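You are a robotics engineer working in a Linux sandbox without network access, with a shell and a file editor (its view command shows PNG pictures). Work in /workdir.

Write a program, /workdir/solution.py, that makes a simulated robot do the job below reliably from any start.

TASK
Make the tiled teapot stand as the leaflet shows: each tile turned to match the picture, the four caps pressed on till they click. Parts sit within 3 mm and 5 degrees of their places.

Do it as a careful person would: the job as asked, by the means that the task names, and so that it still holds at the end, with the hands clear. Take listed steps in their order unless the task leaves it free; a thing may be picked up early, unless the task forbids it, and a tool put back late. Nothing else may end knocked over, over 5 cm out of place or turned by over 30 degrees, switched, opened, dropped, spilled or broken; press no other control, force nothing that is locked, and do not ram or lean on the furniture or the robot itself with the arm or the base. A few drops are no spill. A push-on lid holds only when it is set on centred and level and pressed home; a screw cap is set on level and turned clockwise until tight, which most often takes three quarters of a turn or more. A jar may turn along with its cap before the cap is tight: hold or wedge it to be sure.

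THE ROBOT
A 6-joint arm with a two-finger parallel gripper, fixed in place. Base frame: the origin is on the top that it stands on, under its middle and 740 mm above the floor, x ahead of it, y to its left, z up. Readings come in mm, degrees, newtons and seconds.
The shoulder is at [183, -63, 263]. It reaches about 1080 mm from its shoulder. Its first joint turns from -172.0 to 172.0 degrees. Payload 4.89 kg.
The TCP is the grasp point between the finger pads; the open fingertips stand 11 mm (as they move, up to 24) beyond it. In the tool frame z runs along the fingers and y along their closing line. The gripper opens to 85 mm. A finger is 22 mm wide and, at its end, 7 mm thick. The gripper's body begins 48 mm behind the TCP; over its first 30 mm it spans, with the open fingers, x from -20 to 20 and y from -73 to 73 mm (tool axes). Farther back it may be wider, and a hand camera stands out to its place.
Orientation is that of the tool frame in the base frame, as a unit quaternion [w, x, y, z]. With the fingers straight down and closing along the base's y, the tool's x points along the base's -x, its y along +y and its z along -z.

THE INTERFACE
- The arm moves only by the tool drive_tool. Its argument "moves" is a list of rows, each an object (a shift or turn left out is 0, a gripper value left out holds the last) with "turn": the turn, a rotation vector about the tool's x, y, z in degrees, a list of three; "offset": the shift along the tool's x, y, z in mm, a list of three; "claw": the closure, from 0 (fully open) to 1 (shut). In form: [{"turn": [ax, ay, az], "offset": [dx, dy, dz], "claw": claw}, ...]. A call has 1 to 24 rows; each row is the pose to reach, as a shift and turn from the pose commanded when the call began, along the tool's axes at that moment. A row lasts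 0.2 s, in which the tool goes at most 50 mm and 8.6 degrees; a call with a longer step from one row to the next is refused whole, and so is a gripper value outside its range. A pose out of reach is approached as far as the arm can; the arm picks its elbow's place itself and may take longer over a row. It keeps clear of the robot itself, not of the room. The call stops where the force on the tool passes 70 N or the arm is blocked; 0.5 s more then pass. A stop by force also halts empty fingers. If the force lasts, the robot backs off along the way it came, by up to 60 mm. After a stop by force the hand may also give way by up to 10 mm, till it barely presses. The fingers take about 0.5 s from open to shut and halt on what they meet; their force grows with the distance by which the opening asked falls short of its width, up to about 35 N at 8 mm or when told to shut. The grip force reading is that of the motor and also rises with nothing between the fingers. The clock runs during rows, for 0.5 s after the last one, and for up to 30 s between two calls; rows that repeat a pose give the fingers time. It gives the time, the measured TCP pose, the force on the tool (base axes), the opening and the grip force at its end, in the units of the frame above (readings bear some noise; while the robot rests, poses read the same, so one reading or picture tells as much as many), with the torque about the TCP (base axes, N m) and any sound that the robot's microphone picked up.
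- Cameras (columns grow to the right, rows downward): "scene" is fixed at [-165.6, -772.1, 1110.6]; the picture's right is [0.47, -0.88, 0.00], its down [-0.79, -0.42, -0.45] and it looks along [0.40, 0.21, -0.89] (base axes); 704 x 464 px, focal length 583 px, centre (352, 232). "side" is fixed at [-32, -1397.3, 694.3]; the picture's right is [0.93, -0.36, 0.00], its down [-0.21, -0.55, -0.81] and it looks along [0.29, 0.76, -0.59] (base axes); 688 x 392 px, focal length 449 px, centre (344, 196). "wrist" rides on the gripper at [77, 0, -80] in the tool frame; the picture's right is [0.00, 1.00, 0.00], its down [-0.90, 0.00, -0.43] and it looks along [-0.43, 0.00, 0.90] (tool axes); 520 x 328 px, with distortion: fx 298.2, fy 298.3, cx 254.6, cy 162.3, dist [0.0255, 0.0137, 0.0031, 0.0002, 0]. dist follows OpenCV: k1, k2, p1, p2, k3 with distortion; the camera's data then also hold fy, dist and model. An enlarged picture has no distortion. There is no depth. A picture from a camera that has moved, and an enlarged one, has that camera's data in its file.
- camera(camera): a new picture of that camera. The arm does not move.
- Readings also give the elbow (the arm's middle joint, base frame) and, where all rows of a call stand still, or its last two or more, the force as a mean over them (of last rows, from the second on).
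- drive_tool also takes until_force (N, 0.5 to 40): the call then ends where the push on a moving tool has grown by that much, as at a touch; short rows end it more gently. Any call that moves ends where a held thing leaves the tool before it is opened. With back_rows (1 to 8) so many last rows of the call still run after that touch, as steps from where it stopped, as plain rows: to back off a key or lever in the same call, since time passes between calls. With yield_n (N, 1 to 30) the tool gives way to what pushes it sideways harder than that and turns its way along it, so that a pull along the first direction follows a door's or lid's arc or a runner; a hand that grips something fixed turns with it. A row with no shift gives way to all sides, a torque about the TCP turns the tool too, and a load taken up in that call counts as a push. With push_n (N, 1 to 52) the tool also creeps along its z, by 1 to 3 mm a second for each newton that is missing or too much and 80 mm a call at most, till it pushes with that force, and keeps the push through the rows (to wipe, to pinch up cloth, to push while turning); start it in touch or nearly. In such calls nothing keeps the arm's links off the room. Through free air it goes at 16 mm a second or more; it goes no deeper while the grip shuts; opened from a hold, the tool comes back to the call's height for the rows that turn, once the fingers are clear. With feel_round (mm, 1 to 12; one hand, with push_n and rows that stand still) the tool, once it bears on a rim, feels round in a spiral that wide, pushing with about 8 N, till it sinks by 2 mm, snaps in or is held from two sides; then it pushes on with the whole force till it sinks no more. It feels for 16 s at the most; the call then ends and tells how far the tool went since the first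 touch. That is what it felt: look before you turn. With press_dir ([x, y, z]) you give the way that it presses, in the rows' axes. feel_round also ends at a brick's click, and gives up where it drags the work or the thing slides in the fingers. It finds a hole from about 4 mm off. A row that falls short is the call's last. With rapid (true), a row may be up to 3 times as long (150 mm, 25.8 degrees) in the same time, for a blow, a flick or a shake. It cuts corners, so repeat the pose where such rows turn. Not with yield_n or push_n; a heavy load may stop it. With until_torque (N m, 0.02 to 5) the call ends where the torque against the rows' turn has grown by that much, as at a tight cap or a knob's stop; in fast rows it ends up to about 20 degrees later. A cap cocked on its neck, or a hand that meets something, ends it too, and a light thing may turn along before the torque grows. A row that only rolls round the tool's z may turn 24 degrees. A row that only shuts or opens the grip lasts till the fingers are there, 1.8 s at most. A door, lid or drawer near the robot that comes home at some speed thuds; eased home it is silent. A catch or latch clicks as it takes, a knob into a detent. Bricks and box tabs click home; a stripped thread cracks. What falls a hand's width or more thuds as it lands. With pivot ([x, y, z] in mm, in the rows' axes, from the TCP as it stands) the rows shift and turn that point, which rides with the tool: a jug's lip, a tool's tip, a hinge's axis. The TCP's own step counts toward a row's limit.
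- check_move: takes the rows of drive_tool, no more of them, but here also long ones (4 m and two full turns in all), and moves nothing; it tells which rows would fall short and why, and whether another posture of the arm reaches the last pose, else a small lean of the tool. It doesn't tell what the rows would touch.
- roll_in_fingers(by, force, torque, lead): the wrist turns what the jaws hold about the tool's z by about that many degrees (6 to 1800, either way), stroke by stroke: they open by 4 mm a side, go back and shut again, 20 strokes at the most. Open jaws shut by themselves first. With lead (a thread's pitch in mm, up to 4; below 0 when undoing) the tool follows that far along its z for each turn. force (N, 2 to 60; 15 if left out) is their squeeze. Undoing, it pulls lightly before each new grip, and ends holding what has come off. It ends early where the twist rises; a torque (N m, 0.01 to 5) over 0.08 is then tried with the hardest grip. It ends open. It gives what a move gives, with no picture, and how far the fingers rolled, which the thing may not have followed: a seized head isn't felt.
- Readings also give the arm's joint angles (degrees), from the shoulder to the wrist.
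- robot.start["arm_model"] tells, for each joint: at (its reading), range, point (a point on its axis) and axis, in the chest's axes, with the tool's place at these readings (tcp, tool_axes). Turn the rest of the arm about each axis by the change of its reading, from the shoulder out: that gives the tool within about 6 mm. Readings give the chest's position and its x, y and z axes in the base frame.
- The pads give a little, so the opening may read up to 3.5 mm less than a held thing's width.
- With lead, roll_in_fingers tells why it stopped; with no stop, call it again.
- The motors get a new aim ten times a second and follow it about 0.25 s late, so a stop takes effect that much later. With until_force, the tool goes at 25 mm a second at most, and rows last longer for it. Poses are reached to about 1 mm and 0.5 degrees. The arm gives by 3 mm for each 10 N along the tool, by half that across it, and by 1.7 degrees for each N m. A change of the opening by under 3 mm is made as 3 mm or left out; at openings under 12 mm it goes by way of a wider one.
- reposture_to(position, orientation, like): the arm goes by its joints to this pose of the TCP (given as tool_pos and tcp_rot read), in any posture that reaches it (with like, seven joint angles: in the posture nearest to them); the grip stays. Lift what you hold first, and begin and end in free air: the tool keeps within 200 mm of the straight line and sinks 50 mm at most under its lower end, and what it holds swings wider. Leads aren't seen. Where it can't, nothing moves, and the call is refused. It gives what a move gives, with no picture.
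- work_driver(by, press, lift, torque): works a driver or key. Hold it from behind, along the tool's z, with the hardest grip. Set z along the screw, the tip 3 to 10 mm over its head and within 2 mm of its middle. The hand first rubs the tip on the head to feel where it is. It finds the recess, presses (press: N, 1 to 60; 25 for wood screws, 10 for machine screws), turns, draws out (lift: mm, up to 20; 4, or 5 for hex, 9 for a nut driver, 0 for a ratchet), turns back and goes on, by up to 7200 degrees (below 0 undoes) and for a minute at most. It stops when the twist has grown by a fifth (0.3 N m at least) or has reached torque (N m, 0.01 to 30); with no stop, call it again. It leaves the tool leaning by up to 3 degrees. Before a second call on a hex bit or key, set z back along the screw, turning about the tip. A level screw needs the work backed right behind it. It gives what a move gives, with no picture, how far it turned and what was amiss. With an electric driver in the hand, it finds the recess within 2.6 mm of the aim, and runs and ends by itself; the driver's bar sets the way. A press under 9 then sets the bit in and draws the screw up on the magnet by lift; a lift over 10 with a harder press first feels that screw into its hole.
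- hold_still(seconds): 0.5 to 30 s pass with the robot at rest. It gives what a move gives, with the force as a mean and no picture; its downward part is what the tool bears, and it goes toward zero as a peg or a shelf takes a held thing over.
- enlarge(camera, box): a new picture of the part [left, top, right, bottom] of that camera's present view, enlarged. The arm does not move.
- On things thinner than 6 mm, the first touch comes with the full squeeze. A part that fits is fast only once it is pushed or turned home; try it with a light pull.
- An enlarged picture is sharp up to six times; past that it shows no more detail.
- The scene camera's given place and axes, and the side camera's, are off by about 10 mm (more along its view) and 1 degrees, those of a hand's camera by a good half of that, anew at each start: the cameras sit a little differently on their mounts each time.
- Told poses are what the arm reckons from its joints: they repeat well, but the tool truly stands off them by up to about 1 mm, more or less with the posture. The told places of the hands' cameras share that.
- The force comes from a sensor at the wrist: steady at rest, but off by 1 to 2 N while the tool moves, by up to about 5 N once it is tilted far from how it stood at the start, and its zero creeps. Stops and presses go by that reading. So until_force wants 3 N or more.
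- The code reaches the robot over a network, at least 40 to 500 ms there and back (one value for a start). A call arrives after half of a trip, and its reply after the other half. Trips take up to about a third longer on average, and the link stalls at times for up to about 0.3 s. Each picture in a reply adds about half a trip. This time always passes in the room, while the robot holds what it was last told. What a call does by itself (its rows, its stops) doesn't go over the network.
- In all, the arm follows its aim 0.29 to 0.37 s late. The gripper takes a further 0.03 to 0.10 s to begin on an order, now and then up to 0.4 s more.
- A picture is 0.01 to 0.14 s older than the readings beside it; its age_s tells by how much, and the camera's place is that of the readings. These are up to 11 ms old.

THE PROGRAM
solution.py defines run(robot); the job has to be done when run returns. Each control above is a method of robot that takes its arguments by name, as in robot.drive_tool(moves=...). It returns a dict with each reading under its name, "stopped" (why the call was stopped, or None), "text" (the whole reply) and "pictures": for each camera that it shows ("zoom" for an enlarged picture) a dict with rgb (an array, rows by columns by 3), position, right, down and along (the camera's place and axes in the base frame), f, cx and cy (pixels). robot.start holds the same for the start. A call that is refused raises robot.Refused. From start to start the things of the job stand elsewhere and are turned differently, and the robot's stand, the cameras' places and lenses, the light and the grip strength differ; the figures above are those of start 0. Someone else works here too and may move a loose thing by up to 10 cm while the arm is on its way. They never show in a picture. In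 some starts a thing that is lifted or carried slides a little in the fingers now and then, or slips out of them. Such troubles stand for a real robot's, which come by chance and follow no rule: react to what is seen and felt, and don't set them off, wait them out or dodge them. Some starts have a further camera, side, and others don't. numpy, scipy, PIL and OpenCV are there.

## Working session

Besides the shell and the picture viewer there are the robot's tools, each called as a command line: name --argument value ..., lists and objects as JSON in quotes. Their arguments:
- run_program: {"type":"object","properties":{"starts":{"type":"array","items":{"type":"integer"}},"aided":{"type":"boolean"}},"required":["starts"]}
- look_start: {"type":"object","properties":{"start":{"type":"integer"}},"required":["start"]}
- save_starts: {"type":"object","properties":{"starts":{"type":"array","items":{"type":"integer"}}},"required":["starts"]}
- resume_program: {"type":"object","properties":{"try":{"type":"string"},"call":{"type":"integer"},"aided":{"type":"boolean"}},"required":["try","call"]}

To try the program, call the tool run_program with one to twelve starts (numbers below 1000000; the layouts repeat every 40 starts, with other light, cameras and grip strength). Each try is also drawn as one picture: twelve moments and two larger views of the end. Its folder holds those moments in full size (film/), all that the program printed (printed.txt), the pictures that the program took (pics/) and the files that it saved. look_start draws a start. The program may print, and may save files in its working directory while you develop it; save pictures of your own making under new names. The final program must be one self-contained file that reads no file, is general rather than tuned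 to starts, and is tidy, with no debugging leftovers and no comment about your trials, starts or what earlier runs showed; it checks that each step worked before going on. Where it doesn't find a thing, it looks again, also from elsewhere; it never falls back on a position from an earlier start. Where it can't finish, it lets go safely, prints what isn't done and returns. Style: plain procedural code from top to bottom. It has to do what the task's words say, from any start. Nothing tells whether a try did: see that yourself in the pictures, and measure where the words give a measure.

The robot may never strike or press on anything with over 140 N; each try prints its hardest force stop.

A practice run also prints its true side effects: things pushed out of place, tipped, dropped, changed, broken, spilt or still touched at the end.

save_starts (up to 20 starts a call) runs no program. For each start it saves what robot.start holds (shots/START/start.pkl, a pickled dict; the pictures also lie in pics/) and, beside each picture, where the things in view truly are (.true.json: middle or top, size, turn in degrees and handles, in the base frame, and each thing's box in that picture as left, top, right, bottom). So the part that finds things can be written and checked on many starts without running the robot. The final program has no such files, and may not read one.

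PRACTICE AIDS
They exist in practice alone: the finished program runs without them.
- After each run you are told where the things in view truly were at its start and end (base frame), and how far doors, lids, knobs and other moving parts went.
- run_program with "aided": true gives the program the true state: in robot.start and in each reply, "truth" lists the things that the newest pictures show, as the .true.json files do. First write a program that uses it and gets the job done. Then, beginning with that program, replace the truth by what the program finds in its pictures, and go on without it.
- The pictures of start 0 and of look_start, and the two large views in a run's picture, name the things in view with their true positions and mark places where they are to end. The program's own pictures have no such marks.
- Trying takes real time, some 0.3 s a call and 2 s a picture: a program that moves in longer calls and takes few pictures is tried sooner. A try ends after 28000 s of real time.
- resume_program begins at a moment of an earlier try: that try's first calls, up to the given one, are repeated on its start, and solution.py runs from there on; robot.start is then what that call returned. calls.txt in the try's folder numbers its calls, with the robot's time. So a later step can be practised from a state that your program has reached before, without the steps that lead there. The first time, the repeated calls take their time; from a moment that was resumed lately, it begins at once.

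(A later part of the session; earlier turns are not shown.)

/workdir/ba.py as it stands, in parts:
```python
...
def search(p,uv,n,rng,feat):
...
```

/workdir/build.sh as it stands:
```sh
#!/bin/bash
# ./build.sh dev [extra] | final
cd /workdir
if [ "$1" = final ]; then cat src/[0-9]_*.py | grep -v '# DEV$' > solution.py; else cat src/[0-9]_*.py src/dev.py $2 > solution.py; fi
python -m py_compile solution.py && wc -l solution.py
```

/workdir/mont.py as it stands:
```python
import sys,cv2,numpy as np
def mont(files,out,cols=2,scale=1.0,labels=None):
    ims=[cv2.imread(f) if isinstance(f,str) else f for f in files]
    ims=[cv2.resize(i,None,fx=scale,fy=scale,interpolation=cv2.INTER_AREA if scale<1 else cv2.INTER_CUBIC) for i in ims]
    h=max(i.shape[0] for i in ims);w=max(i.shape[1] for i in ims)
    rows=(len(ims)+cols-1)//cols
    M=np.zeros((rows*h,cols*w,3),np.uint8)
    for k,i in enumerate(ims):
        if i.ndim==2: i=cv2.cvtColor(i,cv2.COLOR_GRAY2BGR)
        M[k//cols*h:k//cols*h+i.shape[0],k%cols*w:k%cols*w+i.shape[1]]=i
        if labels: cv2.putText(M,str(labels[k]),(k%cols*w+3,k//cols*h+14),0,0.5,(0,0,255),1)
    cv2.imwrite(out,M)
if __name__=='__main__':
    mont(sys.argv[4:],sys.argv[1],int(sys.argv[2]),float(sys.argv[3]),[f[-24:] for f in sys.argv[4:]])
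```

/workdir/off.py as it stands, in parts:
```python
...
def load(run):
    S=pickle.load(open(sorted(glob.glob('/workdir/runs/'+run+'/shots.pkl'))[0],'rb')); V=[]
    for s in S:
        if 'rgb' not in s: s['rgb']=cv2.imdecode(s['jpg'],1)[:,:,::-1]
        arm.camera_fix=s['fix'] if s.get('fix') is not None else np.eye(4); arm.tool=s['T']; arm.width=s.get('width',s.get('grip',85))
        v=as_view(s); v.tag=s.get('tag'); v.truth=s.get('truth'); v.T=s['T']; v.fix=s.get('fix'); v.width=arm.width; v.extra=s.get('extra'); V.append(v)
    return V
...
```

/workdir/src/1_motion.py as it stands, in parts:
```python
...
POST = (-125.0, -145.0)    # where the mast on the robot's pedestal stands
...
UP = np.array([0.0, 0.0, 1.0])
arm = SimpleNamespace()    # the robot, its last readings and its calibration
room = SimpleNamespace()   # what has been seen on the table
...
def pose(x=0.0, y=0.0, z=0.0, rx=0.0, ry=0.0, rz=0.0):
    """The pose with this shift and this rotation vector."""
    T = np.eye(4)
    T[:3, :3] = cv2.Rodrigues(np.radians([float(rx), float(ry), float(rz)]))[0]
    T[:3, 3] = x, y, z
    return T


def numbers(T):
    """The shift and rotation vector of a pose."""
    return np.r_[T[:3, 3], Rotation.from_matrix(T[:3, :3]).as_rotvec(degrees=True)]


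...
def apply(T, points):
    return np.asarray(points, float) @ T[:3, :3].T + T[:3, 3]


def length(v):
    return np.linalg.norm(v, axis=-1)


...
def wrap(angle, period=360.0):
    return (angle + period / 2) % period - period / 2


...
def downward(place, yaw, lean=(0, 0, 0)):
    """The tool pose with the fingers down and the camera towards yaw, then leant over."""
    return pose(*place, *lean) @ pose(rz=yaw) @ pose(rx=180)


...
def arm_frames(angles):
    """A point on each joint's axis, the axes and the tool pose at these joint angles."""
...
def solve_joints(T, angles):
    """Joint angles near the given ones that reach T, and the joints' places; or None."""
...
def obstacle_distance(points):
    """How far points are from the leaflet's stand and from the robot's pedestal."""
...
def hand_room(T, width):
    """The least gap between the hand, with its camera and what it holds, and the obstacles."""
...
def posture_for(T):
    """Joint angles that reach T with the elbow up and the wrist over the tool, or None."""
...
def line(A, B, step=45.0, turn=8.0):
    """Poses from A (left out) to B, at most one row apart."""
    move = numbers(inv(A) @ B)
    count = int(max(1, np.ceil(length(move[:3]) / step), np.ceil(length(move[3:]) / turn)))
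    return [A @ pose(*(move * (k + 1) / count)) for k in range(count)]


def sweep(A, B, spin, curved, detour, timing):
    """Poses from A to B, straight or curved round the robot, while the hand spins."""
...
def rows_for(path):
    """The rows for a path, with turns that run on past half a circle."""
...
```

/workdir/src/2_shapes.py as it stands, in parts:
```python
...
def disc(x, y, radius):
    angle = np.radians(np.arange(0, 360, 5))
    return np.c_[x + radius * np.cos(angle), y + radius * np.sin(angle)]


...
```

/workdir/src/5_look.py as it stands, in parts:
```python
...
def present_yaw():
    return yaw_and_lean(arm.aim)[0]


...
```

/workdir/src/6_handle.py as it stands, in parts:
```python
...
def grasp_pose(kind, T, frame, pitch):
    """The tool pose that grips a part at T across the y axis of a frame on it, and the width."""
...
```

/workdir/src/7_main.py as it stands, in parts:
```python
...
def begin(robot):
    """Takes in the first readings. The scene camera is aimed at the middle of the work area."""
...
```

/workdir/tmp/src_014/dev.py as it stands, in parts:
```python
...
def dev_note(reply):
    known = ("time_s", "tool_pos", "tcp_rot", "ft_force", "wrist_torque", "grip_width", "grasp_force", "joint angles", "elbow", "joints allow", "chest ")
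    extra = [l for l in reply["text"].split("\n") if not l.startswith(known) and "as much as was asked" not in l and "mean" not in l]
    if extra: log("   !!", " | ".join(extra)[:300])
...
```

View /workdir/runs/015_start0/film.png

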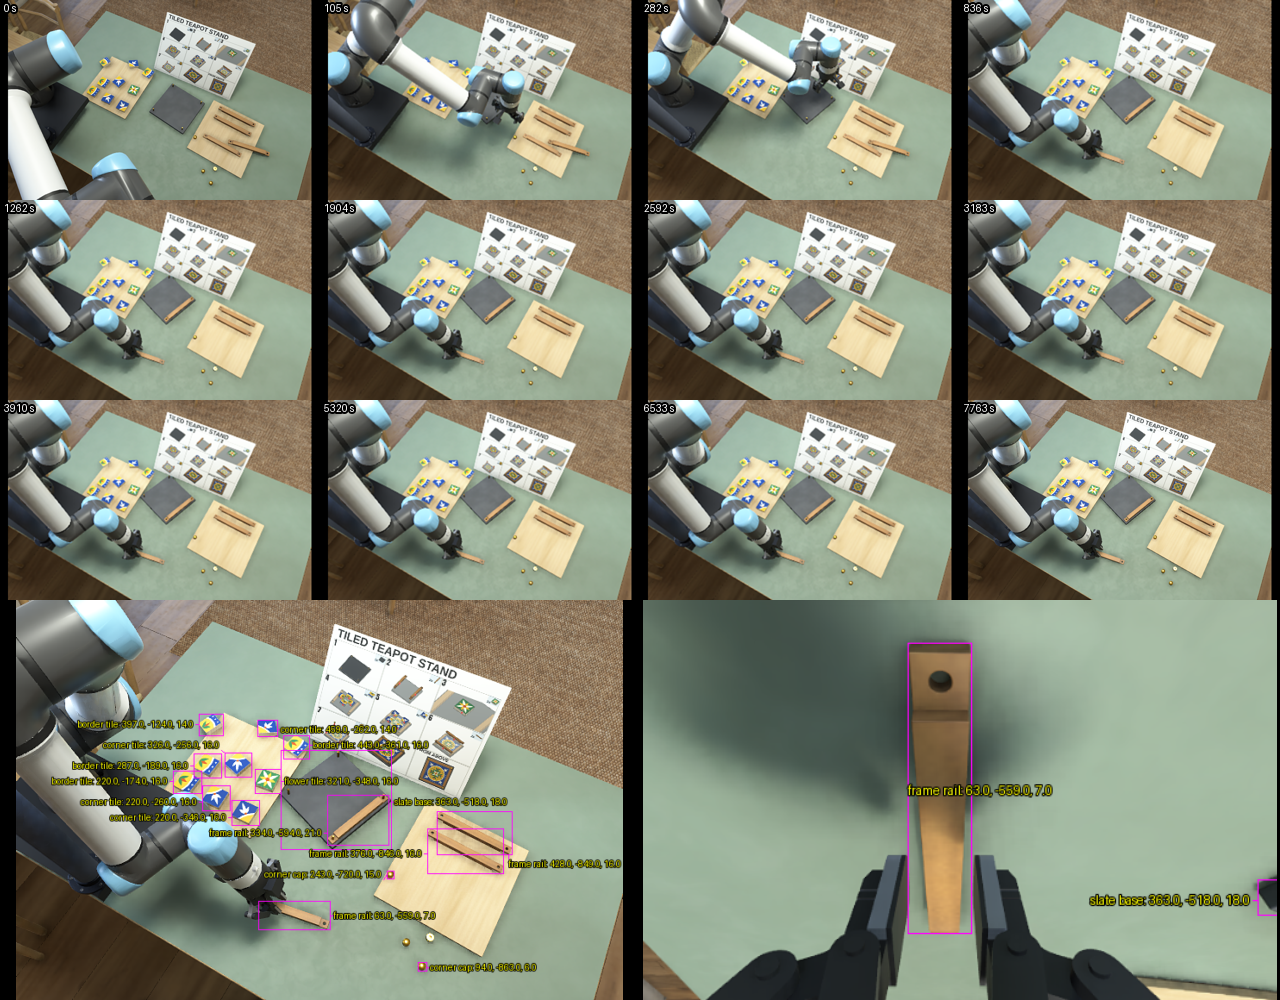

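```bash
cd /workdir && grep -n 'check:' runs/015_start0/log.txt | awk -F'[][|]' '$2+0>530' | head -4 | cut -c1-200;  grep 'check:' runs/015_start0/log.txt | awk -F'[][|]' '$2+0>530' | grep -o 'row [0-9]*' | sort | uniq -c | sort -rn | head -5; grep 'check:' runs/015_start0/log.txt | awk -F'[][|]' '$2+0<530' | cut -c1-130 | awk 'NR%6==0'; python - <<'E'
import sys; sys.path.insert(0,'/workdir')
from off import *
S=pickle.load(open('runs/015_start0/states.pkl','rb')); print(S.keys())
a,r=pickle.loads(S[max(S)]); print(a['angles'],a['model'])
E
tail -3 runs/015_start0/calls.txt; ls runs/015_start0 runs/015_start0/film
```

```text
57:[ 540| 84] check: [  63.16 -523.47  116.45] (row 1: the arm would meet the robot's body; short by 21.0 mm and 0.0 degrees; another pos
58:[ 540| 84] check: [  63.16 -523.47  116.45] (row 1: the arm would meet the robot's body; short by 21.0 mm and 0.0 degrees; another pos
59:[ 540| 84] check: [  63.16 -523.47  116.45] (row 1: the arm would meet the robot's body; short by 21.0 mm and 0.0 degrees; another pos
60:[ 540| 84] check: [  63.16 -523.47  116.45] (row 1: the arm would meet the robot's body; short by 21.0 mm and 0.0 degrees; another pos
  15351 row 1
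dict_keys([164, 211, 272])
[ -76.    34.6    0.    97.   131.7   89.8 -145.6] {'at': array([-117.09,   43.08,    0.  ,   40.91,   83.98,   89.96, -117.07]), 'range': array([[-170.,  170.],
       [ -95.,  112.],
       [   0.,    0.],
       [   2.,  164.],
       [ -66.,  273.],
       [-170.,  170.],
       [-175.,  175.]]), 'point': array([[  60. ,    0. ,    0. ],
       [ 182.9,  -62.8,    0. ],
       [ 182.9,  -62.8,    0. ],
       [ -65.9, -261.6,  310.4],
       [-243.5, -608.7,  351.5],
       [-130.4, -666.6,  351.5],
       [-175.8, -755.6,  251.5]]), 'axis': array([[ 0.  ,  0.  ,  1.  ],
       [ 0.89, -0.46,  0.  ],
       [ 0.  ,  0.  ,  0.  ],
       [ 0.89, -0.46,  0.  ],
       [-0.89,  0.46,  0.  ],
       [ 0.46,  0.89,  0.  ],
       [ 0.  , -0.  , -1.  ]]), 'slides': array([0., 0., 0., 0., 0., 0., 0.]), 'tcp': array([-175.7, -755.6,  109.4]), 'tool_axes': array([[-1.,  0., -0.],
       [ 0.,  1., -0.],
       [ 0., -0., -1.]])}
15647 7762.2 s check_move
15648 7762.6 s check_move
15649 7763.1 s check_move
runs/015_start0:
calls.txt
film
film.png
log.txt
pics
plan.pkl
printed.txt
shots.pkl
solution.py
states.pkl

runs/015_start0/film:
00_0s.png
01_105s.png
02_282s.png
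03_836s.png
04_1262s.png
05_1904s.png
06_2592s.png
07_3183s.png
08_3910s.png
09_5320s.png
10_6533s.png
11_7763s.png
```

```bash
cd /workdir && ./lg 015_start8 370 520 | head -50; grep -c check: runs/015_start8/log.txt runs/015_start15/log.txt
```

```text
[ 370| 73] base check [ 0.29 -0.03 0.02] 0.99
[ 378| 74] held [ -1.5 -18.25 -1.77] [-2.2 0.44 2.89] at [-2.07 0.68 19.29] q 0.28 w 48.0 | truth off [ 1. -2.1 2.8] yaw -1.0 tilt 1
[ 378| 74] held [-0.1 0.67 -0.2 ] [0.02 0.03 5.69] at [ 0.16 0.26 22.09] q 1.0 w 48.0 | truth off [0.7 0.1 0.1] yaw -1.0 tilt 1
[ 380| 74] lined up 0 [-0.16 0.35 -0.18 0.33]
[ 383| 74] lowered [ 0.06 0.03 0.01 -0.03 0.04 -0.02] F [ 0. -0.8 0.7] [0.07, -0.03, 0.04]
[ 387| 75] placed border tile [0.13 1.15 0.02] [ 0.03 -0.22 -0.04] q 1.0
[ 387| 75] ===== border tile [ -0. -48.] call 273
[ 391| 76] examine border tile [ 310.32 -968.87 20. ] 0.94 [(0.91, 0), (0.66, 165), (0.63, 112), (0.62, 129), (0.61, 114)]
[ 394| 78] -> [ 309.74 -967.29 15.51] yaw -119.77 tilt 0.22 q 1.0 | truth off [ 0.7 0.7 -0.5] yaw -30.0 tilt 0
[ 394| 78] plan cost 132.94 yaw 60.23 lean 30.0 stance [ 0. -30. 0.] False room 217.13
[ 399| 79] pregrasp [-0.04 0.41 -0.09 0.1 0.04 0.02] 1.0
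[ 404| 79] gripped 48.0 of 47.44 force [ 1.3 -0.8 0.7] [-0.42 0.18 -0.52 0.11 0.04 0.06]
[ 407| 80] held [-0.06 0.02 0.05] [-0.11 0.26 0.1 ] at [ 0.84 0.26 22.85] q 1.0 w 48.0 | truth off [ 1.3 0.1 -0. ] yaw -30.0 tilt 0
[ 417| 82] free spot [ 589.52 -140.9 0. ] 0.16 0.12 0.14
[ 423| 82] set down 2.3 [ 589.84 -141.26 8.91] 0.3
[ 428| 83] examine border tile [ 589.84 -141.26 8. ] 1.5 [(0.68, 3)]
[ 431| 85] -> [ 589.36 -141.7 7.4 ] yaw -119.71 tilt 0.52 q 1.0 | truth off [0.4 0.3 0.4] yaw -30.0 tilt 0
[ 431| 85] plan cost 0.09 yaw 60.29 lean 0.0 stance [0. 0. 0.] True room 364.15
[ 433| 86] pregrasp [-0.04 0.09 -0.25 -0.02 -0.03 -0. ] 1.0
[ 438| 86] gripped 48.0 of 47.44 force [0.5 0. 0.8] [-0.01 0.17 -0.02 -0.1 -0.06 -0.13]
[ 441| 87] held [ 0.24 -0.63 -0.05] [-0.16 0.23 0.29] at [-0.13 0.23 17.34] q 1.0 w 48.0 | truth off [ 0.6 -0. -0.2] yaw -30.0 tilt 0
[ 446| 88] base check [-0.11 -0.3 0.03] 0.99
[ 453| 89] held [-0.03 -0.03 -0.01] [-0.01 -0. 0.01] at [-0.14 0.22 17.35] q 1.0 w 48.0 | truth off [-0.2 -0.2 -0.2] yaw 179.0 tilt 0
[ 455| 89] lined up 0 [ 0.43 -0.32 0.43 -0.32]
[ 458| 89] lowered [-0.31 -0.84 0.25 -0.06 -0.18 0. ] F [-0.7 1.4 1.5] [-0.18, -0.07, 0.02]
[ 463| 90] placed border tile [-0.72 -0.33 0.01] [ 0.08 -0.14 -0.1 ] q 1.0
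[ 463| 90] ===== border tile [48. 0.] call 329
[ 467| 91] examine border tile [ 162.35 -919.73 20. ] 0.94 [(0.91, 3), (0.9, 155), (0.66, 102), (0.65, 112)]
[ 478| 93] -> [ 162.58 -918.94 15.52] yaw -179.13 tilt 0.06 q 1.0 | truth off [ 0.6 0.1 -0.5] yaw -89.0 tilt 0
[ 478| 93] TROUBLE the border tile is out of the hand's reach
[ 478| 93] ===== border tile [48. 0.] call 337
[ 490| 94] examine border tile [ 162.58 -918.94 15.52] 2.0 [(0.91, 0), (0.66, 102), (0.65, 112)]
[ 501| 96] -> [ 162.62 -919.01 15.26] yaw -179.14 tilt 0.02 q 1.0 | truth off [ 0.6 -0. -0.7] yaw -89.0 tilt 0
[ 501| 96] TROUBLE the border tile is out of the hand's reach
[ 501| 96] ===== border tile [48. 0.] call 346
[ 514| 97] base check [ 0.24 -0.02 0.06] 0.98
runs/015_start8/log.txt:4
runs/015_start15/log.txt:78
```

View /workdir/runs/015_start8/film.png

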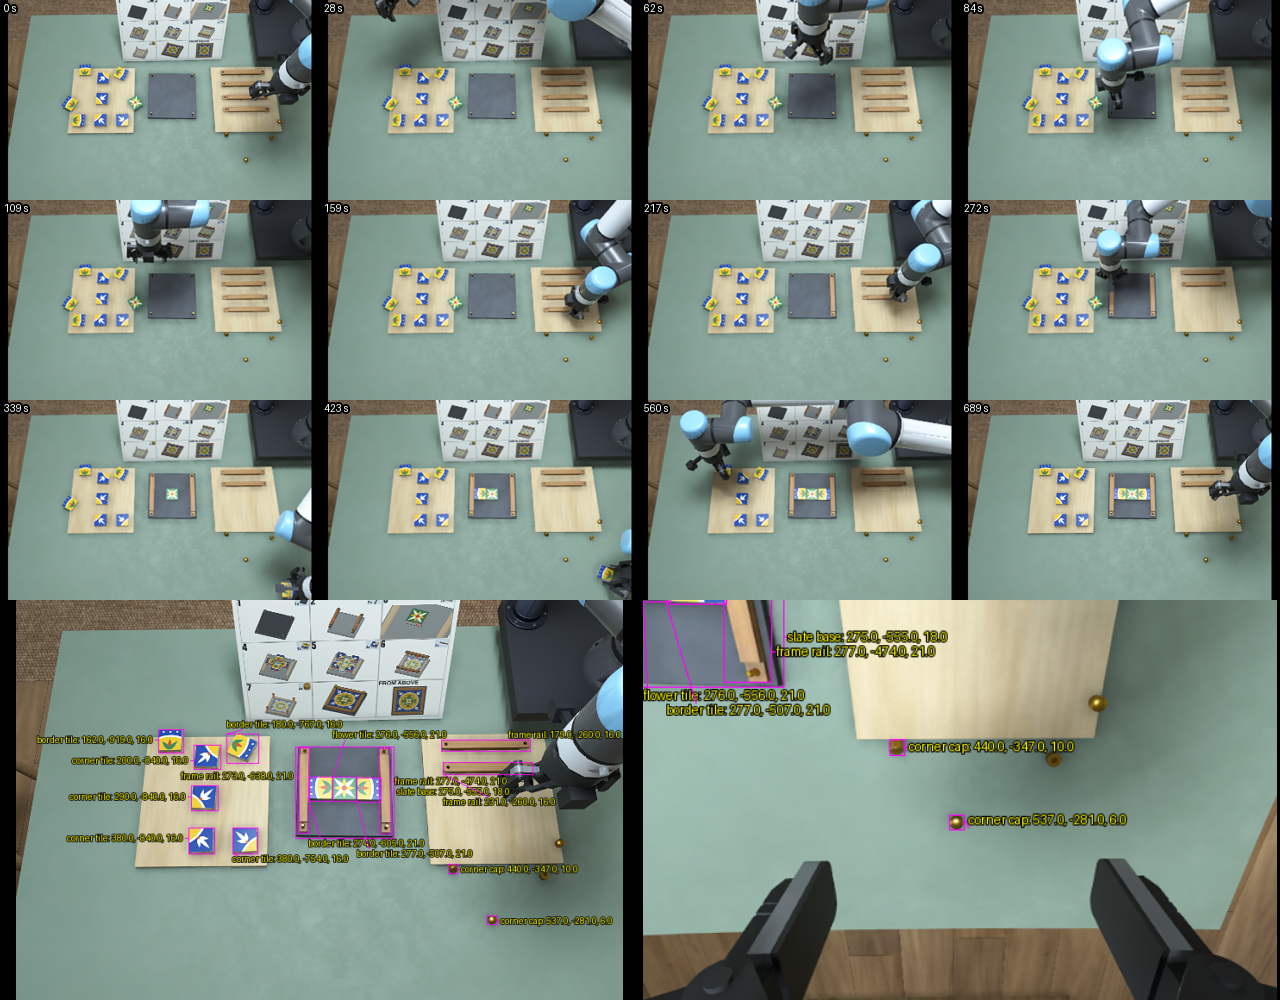

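```bash
cd /workdir && cat >> off.py <<'E'
def restore(run,call=None):
    S=pickle.load(open(f'/workdir/runs/{run}/states.pkl','rb')); a,r=pickle.loads(S[call or max(S)])
    vars(arm).update(a); vars(room).update(r); return sorted(S)
E
cat > tmp/t.py <<'E'
import sys; sys.path.insert(0,'/workdir')
from off import *
def seg(p,a,b):
    t=np.clip((p-a)@(b-a)/((b-a)@(b-a)),0,1); return length(p-a-t*(b-a))
restore('015_start0')
for z,yaw,pitch in ((69,99.3,-20),(90,99.3,-20),(90,99.3,-10),(90,99.3,0),(90,70,-20),(90,130,-20),(90,160,-20),(90,190,-20),(90,160,0)):
    T=downward((63,-535,z),yaw)@pose(ry=pitch)
    a=posture_for(T); P,_,_=arm_frames(a); cam=apply(T,(82,0,-91))
    print(z,yaw,pitch,a,'cam-forearm',seg(cam,P[3],P[4]).round(),'cam-w1',seg(cam,P[4],P[5]).round(), 'w3-forearm',seg(P[6],P[3],P[4]).round(),'w3 back',seg(apply(T,(0,0,-262)),P[3],P[4]).round(), 'elbow',P[3],P[4])
restore('015_start8'); print(numbers(room.leaflet))
k='border tile'; Tt=pose(162.6,-919,15.5,rz=-179.1)
for turn in (0,90,180,270):
  for pitch in (0,10,-10,20,-20,30,-30,40,50):
    g,w=grasp_pose(k,Tt,Tt@pose(rz=turn),pitch)
    lf,room.leaflet=room.leaflet,None; a=posture_for(g); room.leaflet=lf
    if a is None: continue
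    P,_,_=arm_frames(a)
    print(turn,pitch,a,'room',hand_room(g,57).round(),'fore',obstacle_distance(np.linspace(P[3],P[4],20)).min().round(),'w1',obstacle_distance(np.linspace(P[4],P[5],5)).min().round(),P[3],P[4])
E
python tmp/t.py; ls shots/8 shots/8/pics; python -c "
import json; print([t['name'] for t in json.load(open('/workdir/shots/8/pics/000_scene.true.json'))])"; cat survey.py | head -30; grep -h 'check:' runs/015_start15/log.txt runs/015_start8/log.txt | cut -c1-150 | awk 'NR%8==0'
```

```text
69 99.3 -20 [-108.49   28.95    0.    131.39  178.19   80.83  -26.34] cam-forearm 195.0 cam-w1 157.0 w3-forearm 200.0 w3 back 160.0 elbow [   1.25 -197.32  634.75] [ -40.66 -322.44  265.57]
90 99.3 -20 [-108.49   25.44    0.    131.26  174.56   80.83  -26.34] cam-forearm 195.0 cam-w1 157.0 w3-forearm 200.0 w3 back 160.0 elbow [   8.59 -175.37  646.65] [ -40.66 -322.45  286.59]
90 99.3 -10 [-106.18   24.47    0.    124.83  158.34   85.72  -25.14] cam-forearm 187.0 cam-w1 155.0 w3-forearm 195.0 w3 back 162.0 elbow [  17.52 -170.96  649.72] [ -38.36 -363.28  312.67]
90 99.3 0 [-104.17   25.58    0.    117.69  143.26   90.01  -23.47] cam-forearm 180.0 cam-w1 153.0 w3-forearm 190.0 w3 back 163.0 elbow [  21.71 -179.57  646.24] [ -35.77 -406.97  332.08]
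90 70 -20 [-103.07   26.43    0.    130.33  176.63   92.37    6.52] cam-forearm 200.0 cam-w1 152.0 w3-forearm 187.0 w3 back 163.0 elbow [  23.88 -185.83  643.45] [ -11.18 -336.58  283.23]
shots/8:
pics
start.pkl

shots/8/pics:
000_scene.json
000_scene.png
000_scene.true.json
000_side.json
000_side.png
000_side.true.json
000_wrist.json
000_wrist.png
000_wrist.true.json
import json,glob,pickle,numpy as np
def things(s):
    out=[]
    for f in glob.glob(f'shots/{s}/pics/*.true.json'):
        for t in json.load(open(f))['things']:
            if not any(t['name']==o['name'] and t['centre']==o['centre'] for o in out): out.append(t)
    return out
if __name__=='__main__':
  for s in range(20):
    d=pickle.load(open(f'shots/{s}/start.pkl','rb'))
    T=things(s)
    print(s,'tool',d['tool_pos'],'J',[round(j) for j in d['joint angles']],list(d['pictures']), [p['rgb'].shape[:2] for p in d['pictures'].values()],d['pictures']['wrist']['f'])
    from collections import Counter
    print('   ',dict(Counter(t['name'].split()[-1] for t in T)),[(t['centre'],t['yaw'],t['size']) for t in T if 'base' in t['name']])
    print('   ',[(t['name'],[int(c) for c in t['centre']],t['tilt']) for t in T if t['tilt'] not in(0,) and not (t['tilt']==180 and 'rail' in t['name'])], set(tuple(t['size']) for t in T if 'base' not in t['name']),[t['tilt'] for t in T if 'rail' in t['name']])
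[ 332| 68] check: [205.28 -15.79 140.44] (row 6: the arm would meet the robot's body; short by 7.0 mm and 4.0 degrees; no clear pos
[ 457| 89] check: [264.98 126.55 130.19] (row 13: the arm would meet the robot's body; short by 13.0 mm and 1.0 degrees; no clear p
[ 464| 92] check: [300.53 138.61  31.19] (row 19: the arm would meet the robot's body; short by 4.0 mm and 8.0 degrees; no clear po
[ 565|115] check: [298.49   6.64 130.19] (row 5: the arm would meet the robot's body; short by 15.0 mm and 3.0 degrees; no clear po
[ 581|124] check: [238.13 -29.07 132.54] (row 4: the arm would meet the robot's body; short by 20.0 mm and 1.0 degrees; no clear po
[ 738|165] check: [287.92 -48.78 130.62] (row 2: the arm would meet the robot's body; short by 11.0 mm and 4.0 degrees; no clear po
[ 818|179] check: [301.82  -3.97 130.19] (row 9: the arm would meet the robot's body; short by 7.0 mm and 0.0 degrees; no clear pos
[ 824|182] check: [331.67 -34.48  32.75] (row 8: the arm would meet the robot's body; short by 38.0 mm and 0.0 degrees; no clear po
[1208|254] check: [233.81 -69.9  125.98] (row 22: the arm would meet the robot's body; short by 11.0 mm and 4.0 degrees; no clear p
[  17|  2] check: [ -61.38 -649.99  330.  ] (row 1: the arm would meet the robot's body; short by 10.0 mm and 1.0 degrees; another posTraceback (most recent call last):
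  File "/workdir/tmp/t.py", line 8, in <module>
    a=posture_for(T); P,_,_=arm_frames(a); cam=apply(T,(82,0,-91))
                            ~~~~~~~~~~^^^
  File "/workdir/src/1_motion.py", line 124, in arm_frames
    for point, axis, turn in zip(model["point"], model["axis"], angles - model["at"]):
                                                                ~~~~~~~^~~~~~~~~~~~~
TypeError: unsupported operand type(s) for -: 'NoneType' and 'float'
Traceback (most recent call last):
  File "<string>", line 2, in <module>
    import json; print([t['name'] for t in json.load(open('/workdir/shots/8/pics/000_scene.true.json'))])
                        ~^^^^^^^^
TypeError: string indices must be integers, not 'str'
```

```bash
cd /workdir && cat > src/x_exp.py <<'E'
def run(robot):
    begin(robot); arm.robot = robot
    rng = np.random.default_rng(1); out = []
    hub = arm.model["point"][0][:2]
    def chain(path, a):
        res = []
        for T in path:
            s = solve_joints(T, a)
            if s is None: break
            a = s[0]; res.append(a)
        return res
    n = 0
    while n < 130:
        b = rng.uniform(-125, 40); r = rng.uniform(150, 520); z = rng.choice([35, 90, 150, 330]); yaw = rng.uniform(-180, 180)
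        lean = rng.choice([0, 0, 20, 40]) * np.r_[disc(0, 0, 1)[rng.integers(72)], 0]
        A = downward((*(hub + 680 * np.array([np.cos(np.radians(b)), np.sin(np.radians(b))])), z), yaw, lean)
        B = downward((*(hub + r * np.array([np.cos(np.radians(b)), np.sin(np.radians(b))])), z), yaw, lean)
        spin = wrap(yaw - present_yaw())
        first = sweep(arm.aim, A, spin, True, 0 * UP, (0, 1))
        path = first + line(A, B, 20)
        js = chain(path, arm.angles)
        if len(js) < len(first) + 3: continue
        path = path[:len(js)]
        rows = rows_for(path)
        picks = np.unique(np.r_[np.linspace(0, len(first) - 1, 8), np.linspace(len(first), len(path) - 1, 16)].round().astype(int))
        text = robot.check_move(moves=[rows[k] for k in picks])["text"]; n += 1
        out.append((path, js, picks, text))
    pickle.dump((out, arm.model, arm.chest), open("exp.pkl", "wb"))
E
./build.sh dev src/x_exp.py
```

```text
1564 solution.py
```

run_program --starts '[0,8,15]' --aided true

```text
start 0: the program ran to its end; ended at 59 s after 130 calls; force stops 0; side effects: none; picture: runs/016_start0/film.png
truly, at the start (base frame, mm): slate base middle [341.0, -581.0, 18.0], turned -98.0 degrees; flower tile middle [321.0, -348.0, 16.0], turned -174.0 degrees; border tile middle [220.0, -174.0, 16.0], turned -2.0 degrees; corner tile middle [459.0, -262.0, 14.0], turned 127.0 degrees; border tile middle [287.0, -189.0, 16.0], turned -1.0 degrees; corner tile middle [220.0, -260.0, 16.0], turned 2.0 degrees; border tile middle [443.0, -361.0, 16.0], turned -10.0 degrees; corner tile middle [326.0, -256.0, 16.0], turned -15.0 degrees; border tile middle [397.0, -124.0, 14.0], turned 64.0 degrees; corner tile middle [220.0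, -346.0, 16.0], turned -178.0 degrees; frame rail middle [268.0, -841.0, 16.0], turned -93.0 degrees; frame rail middle [313.0, -949.0, 16.0], turned -81.0 degrees; frame rail middle [376.0, -846.0, 16.0], turned -93.0 degrees; frame rail middle [428.0, -849.0, 16.0], turned -93.0 degrees; corner cap middle [243.0, -720.0, 15.0], turned -6.0 degrees; corner cap middle [94.0, -863.0, 6.0], turned -66.0 degrees
truly, at the end (base frame, mm): slate base middle [341.0, -581.0, 18.0], turned -98.0 degrees; flower tile middle [321.0, -348.0, 16.0], turned -174.0 degrees; border tile middle [220.0, -174.0, 16.0], turned -2.0 degrees; corner tile middle [459.0, -262.0, 14.0], turned 127.0 degrees; border tile middle [287.0, -189.0, 16.0], turned -1.0 degrees; corner tile middle [220.0, -260.0, 16.0], turned 2.0 degrees; border tile middle [443.0, -361.0, 16.0], turned -10.0 degrees; corner tile middle [326.0, -256.0, 16.0], turned -15.0 degrees; border tile middle [397.0, -124.0, 14.0], turned 64.0 degrees; corner tile middle [220.0, -346.0, 16.0], turned -178.0 degrees; frame rail middle [268.0, -841.0, 16.0], turned -93.0 degrees; frame rail middle [313.0, -949.0, 16.0], turned -81.0 degrees; frame rail middle [376.0, -846.0, 16.0], turned -93.0 degrees; frame rail middle [428.0, -849.0, 16.0], turned -93.0 degrees; corner cap middle [243.0, -720.0, 15.0], turned -6.0 degrees; corner cap middle [94.0, -863.0, 6.0], turned -66.0 degrees

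start 8: the program ran to its end; ended at 23 s after 130 calls; force stops 0; side effects: none; picture: runs/016_start8/film.png
truly, at the start (base frame, mm): slate base middle [276.0, -556.0, 18.0], turned 89.0 degrees; flower tile middle [308.0, -706.0, 15.0], turned -54.0 degrees; border tile middle [380.0, -926.0, 16.0], turned 178.0 degrees; corner tile middle [200.0, -840.0, 16.0], turned 88.0 degrees; border tile middle [309.0, -968.0, 16.0], turned -30.0 degrees; corner tile middle [380.0, -840.0, 16.0], turned -178.0 degrees; border tile middle [180.0, -767.0, 16.0], turned 155.0 degrees; corner tile middle [290.0, -840.0, 16.0], turned -92.0 degrees; border tile middle [162.0, -919.0, 16.0], turned -89.0 degrees; corner tile middle [380.0, -754.0, 16.0], turned 2.0 degrees; frame rail middle [340.0, -260.0, 16.0], turned 90.0 degrees; frame rail middle [288.0, -260.0, 16.0], turned 90.0 degrees; frame rail middle [231.0, -260.0, 16.0], turned 90.0 degrees; frame rail middle [179.0, -260.0, 16.0], turned 90.0 degrees; corner cap middle [440.0, -348.0, 10.0], turned 171.0 degrees; corner cap middle [537.0, -281.0, 6.0], turned -102.0 degrees
truly, at the end (base frame, mm): slate base middle [276.0, -556.0, 18.0], turned 89.0 degrees; flower tile middle [308.0, -706.0, 15.0], turned -54.0 degrees; border tile middle [380.0, -926.0, 16.0], turned 178.0 degrees; corner tile middle [200.0, -840.0, 16.0], turned 88.0 degrees; border tile middle [309.0, -968.0, 16.0], turned -30.0 degrees; corner tile middle [380.0, -840.0, 16.0], turned -178.0 degrees; border tile middle [180.0, -767.0, 16.0], turned 155.0 degrees; corner tile middle [290.0, -840.0, 16.0], turned -92.0 degrees; border tile middle [162.0, -919.0, 16.0], turned -89.0 degrees; corner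 tile middle [380.0, -754.0, 16.0], turned 2.0 degrees; frame rail middle [340.0, -260.0, 16.0], turned 90.0 degrees; frame rail middle [288.0, -260.0, 16.0], turned 90.0 degrees; frame rail middle [231.0, -260.0, 16.0], turned 90.0 degrees; frame rail middle [179.0, -260.0, 16.0], turned 90.0 degrees; corner cap middle [440.0, -348.0, 10.0], turned 171.0 degrees; corner cap middle [537.0, -281.0, 6.0], turned -102.0 degrees

start 15: the program ran to its end; ended at 12 s after 130 calls; force stops 0; side effects: none; picture: runs/016_start15/film.png
truly, at the start (base frame, mm): slate base middle [531.0, -271.0, 18.0], turned -57.0 degrees; flower tile middle [379.0, 103.0, 16.0], turned 45.0 degrees; border tile middle [208.0, -38.0, 16.0], turned 43.0 degrees; corner tile middle [431.0, 55.0, 16.0], turned -50.0 degrees; border tile middle [427.0, -140.0, 13.0], turned -67.0 degrees; corner tile middle [269.0, -99.0, 16.0], turned 47.0 degrees; border tile middle [503.0, -61.0, 14.0], turned -162.0 degrees; corner tile middle [332.0, -35.0, 16.0], turned 133.0 degrees; border tile middle [304.0, 135.0, 13.0], turned -141.0 degrees; corner tile middle [328.0, -227.0, 15.0], turned -142.0 degrees; frame rail middle [813.0, -564.0, 16.0], turned 138.0 degrees; frame rail middle [744.0, -444.0, 16.0], turned -45.0 degrees; frame rail middle [784.0, -403.0, 16.0], turned -45.0 degrees; frame rail middle [821.0, -367.0, 16.0], turned -45.0 degrees; corner cap middle [576.0, -448.0, 15.0], turned -7.0 degrees; corner cap middle [672.0, -603.0, 6.0], turned 35.0 degrees
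truly, at the end (base frame, mm): slate base middle [531.0, -271.0, 18.0], turned -57.0 degrees; flower tile middle [379.0, 103.0, 16.0], turned 45.0 degrees; border tile middle [208.0, -38.0, 16.0], turned 43.0 degrees; corner tile middle [431.0, 55.0, 16.0], turned -50.0 degrees; border tile middle [427.0, -140.0, 13.0], turned -67.0 degrees; corner tile middle [269.0, -99.0, 16.0], turned 47.0 degrees; border tile middle [503.0, -61.0, 14.0], turned -162.0 degrees; corner tile middle [332.0, -35.0, 16.0], turned 133.0 degrees; border tile middle [304.0, 135.0, 13.0], turned -141.0 degrees; corner tile middle [328.0, -227.0, 15.0], turned -142.0 degrees; frame rail middle [813.0, -564.0, 16.0], turned 138.0 degrees; frame rail middle [744.0, -444.0, 16.0], turned -45.0 degrees; frame rail middle [784.0, -403.0, 16.0], turned -45.0 degrees; frame rail middle [821.0, -367.0, 16.0], turned -45.0 degrees; corner cap middle [576.0, -448.0, 15.0], turned -7.0 degrees; corner cap middle [672.0, -603.0, 6.0], turned 35.0 degrees
```

```bash
cd /workdir && cat > tmp/t.py <<'E'
import sys; sys.path.insert(0,'/workdir')
from off import *
from collections import Counter
D=[];OK=[]
for s in (0,8,15):
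    out,arm.model,arm.chest=pickle.load(open(f'runs/016_start{s}/exp.pkl','rb')); c=Counter()
    for path,js,picks,text in out:
        m=re.search(r"row (\d+): (.*?); short by ([\d.]+) mm and ([\d.]+)",text)
        if not m:
            c['ok']+=1; OK+=[(s,*arm_frames(js[k])) for k in picks]; continue
        k=int(m[1])-1; c[m[2]]+=1
        OK+=[(s,*arm_frames(js[j])) for j in picks[:k]]
        if 'body' in m[2] and k>8:
            a,b=js[picks[k-1]],js[picks[k]]; d=length((path[picks[k]]-path[picks[k-1]])[:3,3])
            f=np.clip(1-float(m[3])/d,0,1); D.append((s,*arm_frames(a+(b-a)*f),a+(b-a)*f,arm_frames(b)))
    print(s,c)
pickle.dump((D,OK),open('tmp/coll.pkl','wb'))
def seg(p,a,b):
    t=np.clip((p-a)@(b-a)/((b-a)@(b-a)),0,1); return length(p-a-t*(b-a))
for s,P,A,T,a,_ in sorted(D,key=lambda d:d[4][0])[::2]:
    cam=apply(T,(82,0,-91))
    print(s,a.round()[[0,1,3,4,5,6]],'el',P[3].round(),'w1',P[4].round(),'post',length(np.linspace(P[3],P[4],9)[:,:2]-POST).min().round(),'hub',length(np.array([P[4],P[5],P[6],cam,T[:3,3]])[:,:2]-(60,0)).round(), 'cf',seg(cam,P[3],P[4]).round())
E
python tmp/t.py | sed 's/  */ /g; s/\.0//g; s/\. / /g; s/\.\]/]/g' | head -70
```

```text
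0 Counter({'ok': 83, "the arm would meet the robot's body": 47})
8 Counter({'ok': 85, "the arm would meet the robot's body": 45})
15 Counter({'ok': 84, "the arm would meet the robot's body": 46})
15 [-121 43 126 188 54 -11] el [ -83 -254 573] w1 [-121 -317 188] post 116 hub [365 389 523 475 592] cf 243
0 [-118 41 99 105 70 -74] el [ -65 -252 581] w1 [-181 -473 278] post 123 hub [530 547 582 508 527] cf 213
8 [-118 42 99 105 70 -74] el [ -65 -254 580] w1 [-181 -475 278] post 124 hub [532 549 584 510 529] cf 213
15 [-117 41 101 107 69 17] el [ -59 -250 585] w1 [-169 -467 278] post 124 hub [521 538 574 507 520] cf 243
8 [-113 -65 136 70 90 -26] el [216 354 440] w1 [ 73 14 573] post 254 hub [ 19 135 157 98 157] cf 176
0 [-113 -65 136 70 90 -26] el [215 354 440] w1 [ 73 14 573] post 254 hub [ 19 135 157 98 157] cf 176
8 [-111 30 110 140 90 -23] el [ -9 -199 632] w1 [ -98 -434 332] post 128 hub [462 481 578 498 578] cf 180
8 [-111 29 111 140 90 -64] el [ -7 -197 633] w1 [ -96 -432 332] post 129 hub [459 478 575 527 575] cf 173
15 [-110 29 113 109 66 -26] el [ -4 -193 636] w1 [ -90 -422 330] post 130 hub [448 467 513 420 473] cf 220
15 [-110 28 114 142 90 -135] el [ -1 -188 639] w1 [ -84 -417 332] post 131 hub [441 461 557 604 557] cf 229
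0 [-109 28 129 157 90 63] el [ 2 -190 639] w1 [ -48 -333 277] post 134 hub [351 375 470 462 470] cf 258
8 [-109 28 129 157 90 63] el [ 1 -191 638] w1 [ -48 -336 277] post 135 hub [353 377 472 464 472] cf 258
15 [-109 25 137 162 90 -103] el [ 10 -172 649] w1 [ -30 -289 277] post 136 hub [303 331 425 424 425] cf 197
0 [-108 -4 159 147 72 -122] el [ 76 27 687] w1 [ 25 -131 332] post 151 hub [136 191 276 279 292] cf 244
8 [-108 -4 159 147 72 -121] el [ 75 24 687] w1 [ 26 -132 331] post 151 hub [137 191 277 280 293] cf 244
8 [-107 -11 120 110 70 -24] el [ 90 76 680] w1 [ -17 -280 555] post 143 hub [290 319 426 354 450] cf 214
0 [ -92 -35 159 124 90 -152] el [ 75 243 611] w1 [ 64 -83 394] post 199 hub [ 83 157 226 273 226] cf 246
8 [ -92 -34 159 124 90 -152] el [ 74 240 613] w1 [ 65 -84 393] post 199 hub [ 84 158 227 274 227] cf 246
8 [-77 30 159 200 107 -95] el [ 115 -206 631] w1 [ 101 -146 244] post 226 hub [151 202 287 280 300] cf 162
8 [-75 20 152 172 130 99] el [ 103 -137 663] w1 [ 118 -190 275] post 229 hub [199 240 307 327 300] cf 222
0 [-75 20 152 172 130 99] el [ 103 -136 663] w1 [ 117 -190 275] post 228 hub [198 239 306 327 299] cf 222
8 [-66 30 159 200 107 -48] el [ 152 -192 631] w1 [ 128 -135 244] post 253 hub [151 202 287 221 299] cf 137
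0 [-63 16 160 167 72 93] el [ 120 -104 671] w1 [ 132 -127 279] post 249 hub [146 198 281 344 291] cf 297
15 [-63 17 160 167 72 93] el [ 121 -105 670] w1 [ 133 -127 279] post 250 hub [147 198 282 345 292] cf 297
8 [ -52 -58 136 70 72 -121] el [-154 290 489] w1 [ 79 -14 572] post 243 hub [ 24 136 198 182 229] cf 243
8 [-51 21 159 186 130 79] el [ 163 -116 659] w1 [ 160 -113 267] post 287 hub [151 202 267 269 268] cf 209
15 [-51 21 159 186 130 79] el [ 163 -116 659] w1 [ 160 -113 267] post 287 hub [151 202 267 269 268] cf 209
8 [-47 -35 159 124 90 -49] el [-98 182 613] w1 [122 -57 393] post 242 hub [ 84 158 227 149 227] cf 171
0 [-44 12 159 187 103 -88] el [128 -56 679] w1 [172 -98 291] post 269 hub [149 200 293 276 317] cf 162
15 [-44 12 159 187 103 -88] el [129 -57 679] w1 [173 -98 291] post 269 hub [150 201 293 277 318] cf 162
8 [-42 9 159 190 56 111] el [116 -41 682] w1 [175 -93 298] post 263 hub [148 200 332 411 415] cf 315
0 [ -37 -35 159 124 90 -137] el [-131 151 611] w1 [130 -44 393] post 235 hub [ 83 157 226 254 226] cf 231
0 [-36 -5 159 155 90 -53] el [ 37 26 687] w1 [171 -73 332] post 235 hub [133 188 268 196 268] cf 171
8 [-36 -4 159 155 90 -53] el [ 39 24 687] w1 [172 -74 332] post 236 hub [134 189 269 197 269] cf 171
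0 [ -35 14 159 192 83 -127] el [150 -54 675] w1 [187 -80 285] post 290 hub [150 201 312 353 360] cf 232
15 [ -32 19 159 180 130 -132] el [182 -69 664] w1 [191 -75 272] post 317 hub [151 202 263 309 258] cf 174
0 [-31 17 159 213 71 -74] el [172 -59 669] w1 [191 -70 277] post 309 hub [149 200 330 329 421] cf 212
15 [-31 17 159 213 71 -74] el [173 -59 668] w1 [192 -71 277] post 310 hub [150 201 331 330 422] cf 212
8 [ -8 55 153 245 75 -118] el [406 -44 506] w1 [226 -18 159] post 373 hub [167 214 344 391 435] cf 228
8 [ -7 12 159 198 121 -144] el [152 -4 678] w1 [210 -11 290] post 311 hub [150 201 290 346 333] cf 197
15 [ -7 12 159 198 121 -144] el [152 -4 678] w1 [211 -11 291] post 311 hub [151 202 291 347 334] cf 197
0 [ 4 17 159 177 90 -122] el [185 15 669] w1 [208 16 277] post 349 hub [149 200 283 299 283] cf 216
15 [ 4 17 159 177 90 -122] el [186 15 669] w1 [208 16 277] post 350 hub [149 200 283 299 283] cf 216
8 [ 6 -4 159 155 90 145] el [ 27 4 687] w1 [192 21 332] post 213 hub [134 189 269 351 269] cf 285
0 [ 10 15 159 194 93 14] el [165 26 674] w1 [207 34 284] post 337 hub [151 202 306 264 347] cf 206
15 [ 10 15 159 194 94 14] el [167 26 674] w1 [208 34 284] post 338 hub [152 202 307 265 348] cf 206
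8 [ 11 17 159 177 90 -15] el [183 31 669] w1 [204 36 277] post 355 hub [149 200 282 203 282] cf 185
```

```bash
cd /workdir && cat > tmp/t.py <<'E'
import sys; sys.path.insert(0,'/workdir')
from off import *
from scipy.optimize import least_squares
D,OK=pickle.load(open('tmp/coll.pkl','rb'))
E=[d for d in D if d[4][3]<150 and d[4][1]>-40]
f=lambda p,P: length(np.linspace(P[3],P[4],20)[:,:2]-p[:2]).min()-p[2]
r=least_squares(lambda p:[f(p,d[1]) for d in E],(-100,-130,120),loss='soft_l1'); print(r.x,r.fun.round())
print('ok min',np.sort([f(r.x,o[1]) for o in OK])[:12].round())
print('other',[ (d[4].round()[[0,1,3,4,5]],d[1][4].round()) for d in D if not(d[4][3]<150 and d[4][1]>-40) and d[4][3]<158][::2])
restore('015_start8'); print(numbers(room.leaflet))
k='border tile'; Tt=pose(162.6,-919,15.5,rz=-179.1)
for turn in (0,90,180,270):
  for pitch in (0,10,-10,20,-20,30,-30,40,50):
    g,w=grasp_pose(k,Tt,Tt@pose(rz=turn),pitch)
    lf,room.leaflet=room.leaflet,None; a=posture_for(g); room.leaflet=lf
    if a is None: continue
    P,A,_=arm_frames(a)
    print(turn,pitch,a.round(),'room',hand_room(g,57).round(),'fore',obstacle_distance(np.linspace(P[3],P[4],20)).min().round(),'w1',obstacle_distance(np.linspace(P[4],P[5],5)).min().round(),'upper',obstacle_distance(np.linspace(P[1],P[3]+131*A[1],20)).min().round(),P[3].round(),P[4].round())
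E
python tmp/t.py | sed 's/  */ /g'
```

```text
[-196.61 -56.57 236.32] [-0. -1. -1. 3. 1. -0. 1. 0. -0. 3. -0. -0. 2. 0. -0. -9. 1. 0. -0. 3. -1. -0. 1. 0. -1. -9.]
ok min [-209. -209. -209. -206. -206. -206. -193. -193. -193. -184. -184. -184.]
other [(array([-75., 20., 152., 172., 130.]), array([ 117., -190., 275.])), (array([-113., -65., 136., 70., 90.]), array([ 73., 14., 573.])), (array([-75., 20., 152., 172., 130.]), array([ 118., -190., 275.])), (array([-113., -65., 136., 70., 90.]), array([ 73., 14., 573.])), (array([-75., 20., 152., 172., 130.]), array([ 117., -190., 275.])), (array([-113., -65., 136., 70., 90.]), array([ 73., 14., 573.]))]
[ 115.57 -552.71 6. -0. -0. -178.84]
0 0 [-92. 85. 0. 8. 94. 90. -93.] room 111.0 fore 67.0 w1 79.0 upper 166.0 [ 52. -424. 299.] [ 39. -815. 274.]
0 -10 [-95. 83. 0. 13. 95. 80. -96.] room 107.0 fore 34.0 w1 50.0 upper 166.0 [ 31. -421. 315.] [ -1. -809. 274.]
0 -20 [-98. 83. 0. 14. 94. 70. -99.] room 101.0 fore 5.0 w1 36.0 upper 166.0 [ 11. -419. 315.] [ -40. -805. 268.]
0 -30 [-100. 84. 0. 13. 91. 61. -103.] room 95.0 fore 13.0 w1 37.0 upper 156.0 [ -8. -418. 304.] [ -76. -801. 255.]
180 0 [-92. 85. 0. 9. 94. 90. 87.] room 111.0 fore 67.0 w1 79.0 upper 166.0 [ 52. -423. 300.] [ 39. -814. 274.]
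180 10 [-95. 83. 0. 13. 95. 80. 84.] room 107.0 fore 34.0 w1 50.0 upper 166.0 [ 32. -421. 316.] [ -1. -809. 274.]
180 20 [-98. 83. 0. 14. 94. 70. 81.] room 101.0 fore 5.0 w1 36.0 upper 166.0 [ 11. -419. 316.] [ -40. -805. 268.]
180 30 [-100. 84. 0. 13. 91. 61. 77.] room 95.0 fore 13.0 w1 37.0 upper 156.0 [ -8. -418. 305.] [ -76. -800. 256.]
180 40 [-102. 89. 0. 5. 84. 51. 73.] room 91.0 fore -2.0 w1 44.0 upper 123.0 [ -25. -416. 270.] [-109. -798. 239.]
270 0 [-92. 85. 0. 9. 94. 90. -3.] room 88.0 fore 67.0 w1 79.0 upper 166.0 [ 52. -424. 299.] [ 39. -814. 274.]
270 -10 [-92. 72. 0. 39. 121. 89. -3.] room 72.0 fore 54.0 w1 54.0 upper 166.0 [ 52. -404. 395.] [ 39. -770. 255.]
270 -20 [-92. 67. 0. 53. 140. 89. -3.] room 57.0 fore 41.0 w1 41.0 upper 166.0 [ 51. -392. 427.] [ 38. -729. 228.]
270 -30 [-92. 66. 0. 62. 158. 88. -3.] room 43.0 fore 24.0 w1 24.0 upper 166.0 [ 50. -388. 437.] [ 37. -695. 195.]
```

```bash
cd /workdir && grep -e TROUBLE -e '!!' -e ===== runs/015_start15/log.txt | cut -c1-140 | tail -32
```

```text
[2059|461]    !! stops so far: 1, the hardest at 106 N
[2061|463]    !! stops so far: 1, the hardest at 106 N
[2065|464]    !! stops so far: 1, the hardest at 106 N
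[2067|466]    !! stops so far: 1, the hardest at 106 N
[2069|467]    !! stops so far: 1, the hardest at 106 N
[2072|469]    !! stops so far: 1, the hardest at 106 N
[2075|470]    !! stops so far: 1, the hardest at 106 N
[2077|472]    !! stops so far: 1, the hardest at 106 N
[2079|473]    !! stops so far: 1, the hardest at 106 N
[2081|474]    !! stops so far: 1, the hardest at 106 N
[2082|474]    !! stops so far: 1, the hardest at 106 N
[2084|474]    !! stops so far: 1, the hardest at 106 N
[2086|474]    !! stops so far: 1, the hardest at 106 N
[2089|475]    !! stops so far: 1, the hardest at 106 N
[2092|476]    !! stops so far: 1, the hardest at 106 N
[2094|477]    !! stops so far: 1, the hardest at 106 N
[2095|477]    !! stops so far: 1, the hardest at 106 N
[2097|477]    !! stops so far: 1, the hardest at 106 N
[2098|477]    !! stops so far: 1, the hardest at 106 N
[2100|477]    !! stops so far: 1, the hardest at 106 N
[2101|477]    !! stops so far: 1, the hardest at 106 N
[2104|477]    !! stops so far: 1, the hardest at 106 N
[2106|477]    !! stops so far: 1, the hardest at 106 N
[2108|477]    !! heard: snap | stops so far: 1, the hardest at 106 N
[2109|477]    !! stops so far: 1, the hardest at 106 N
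[2109|477] ===== None None call 1762
[2112|477]    !! stops so far: 1, the hardest at 106 N
[2113|477]    !! stops so far: 1, the hardest at 106 N
[2115|478]    !! stops so far: 1, the hardest at 106 N
[2120|479]    !! stops so far: 1, the hardest at 106 N
[2122|479]    !! stops so far: 1, the hardest at 106 N
[2128|480]    !! stops so far: 1, the hardest at 106 N
```

```bash
cd /workdir && sed -i "s/-e anchor/-e anchor -e '!! stops so far'/" lg && sed -i 's/"joints allow", "chest ")/"joints allow", "chest ", "stops so far")/' src/dev.py && ./lg 015_start15 0 9999 150 | grep -e TROUBLE -e '!!' -e '= rail' -e '= cap'
```

```text
[ 92| 26] ===== rail [ 0. -82.] call 81
[ 163| 34] ===== rail [ 0. 82.] call 117
[ 241| 48] TROUBLE the rail has slid in the fingers
[ 255| 50] ===== rail [ 0. 82.] call 180
[ 732|163] !! stopped in row 10: the held thing left the tool; the commanded pose is now the measured one
[ 732|163] TROUBLE the arm did not get there: stopped in row 10: the held thing left the tool; the commanded pose is now the measured one
[1026|220] ===== rail [-82. 0.] call 866
[1087|231] ===== rail [82. 0.] call 916
[1169|241] TROUBLE the rail does not lie flat in its place
[1169|241] ===== rail [82. 0.] call 978
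[1196|251] TROUBLE the rail is no longer where it was seen
[1196|251] ===== rail [82. 0.] call 1005
[1298|278] TROUBLE the rail is no longer where it was seen
[1298|278] ===== rail [82. 0.] call 1097
[1321|285] TROUBLE the rail is no longer where it was seen
[1321|285] ===== rail [82. 0.] call 1117
[1471|319] ===== cap [82. 82.] call 1238
[1512|326] !! heard: snap
[1514|326] ===== cap [-82. 82.] call 1270
[1550|333] !! the tool went since the first touch: [-1.0, 0.5, 0.4] | stopped in row 6: it sank and bears again, or is held from two sides; the comman
[1561|333] !! heard: snap
[1563|333] ===== cap [-82. -82.] call 1305
[1596|340] !! the tool went since the first touch: [-0.5, 1.1, 0.2] | stopped in row 6: it sank and bears again, or is held from two sides; the comman
[1607|340] !! heard: snap
[1609|340] ===== cap [ 82. -82.] call 1339
[1658|362] TROUBLE the cap did not come up cleanly
[1658|362] ===== cap [ 82. -82.] call 1399
[1750|393] TROUBLE the cap did not come up cleanly
[1750|393] ===== cap [ 82. -82.] call 1483
[1822|416] TROUBLE the cap did not come up cleanly
[1822|416] ===== cap [ 82. -82.] call 1551
[1981|452] !! the tool went since the first touch: [0.6, 2.1, 0.0]
[1994|452] !! the tool went since the first touch: [-0.9, 8.7, -5.5] | stopped in row 6: it sank and bears again, or is held from two sides; the comma
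[2025|452] TROUBLE the cap does not click
[2025|452] ===== cap [ 82. -82.] call 1683
[2108|477] !! heard: snap | stops so far: 1, the hardest at 106 N
```

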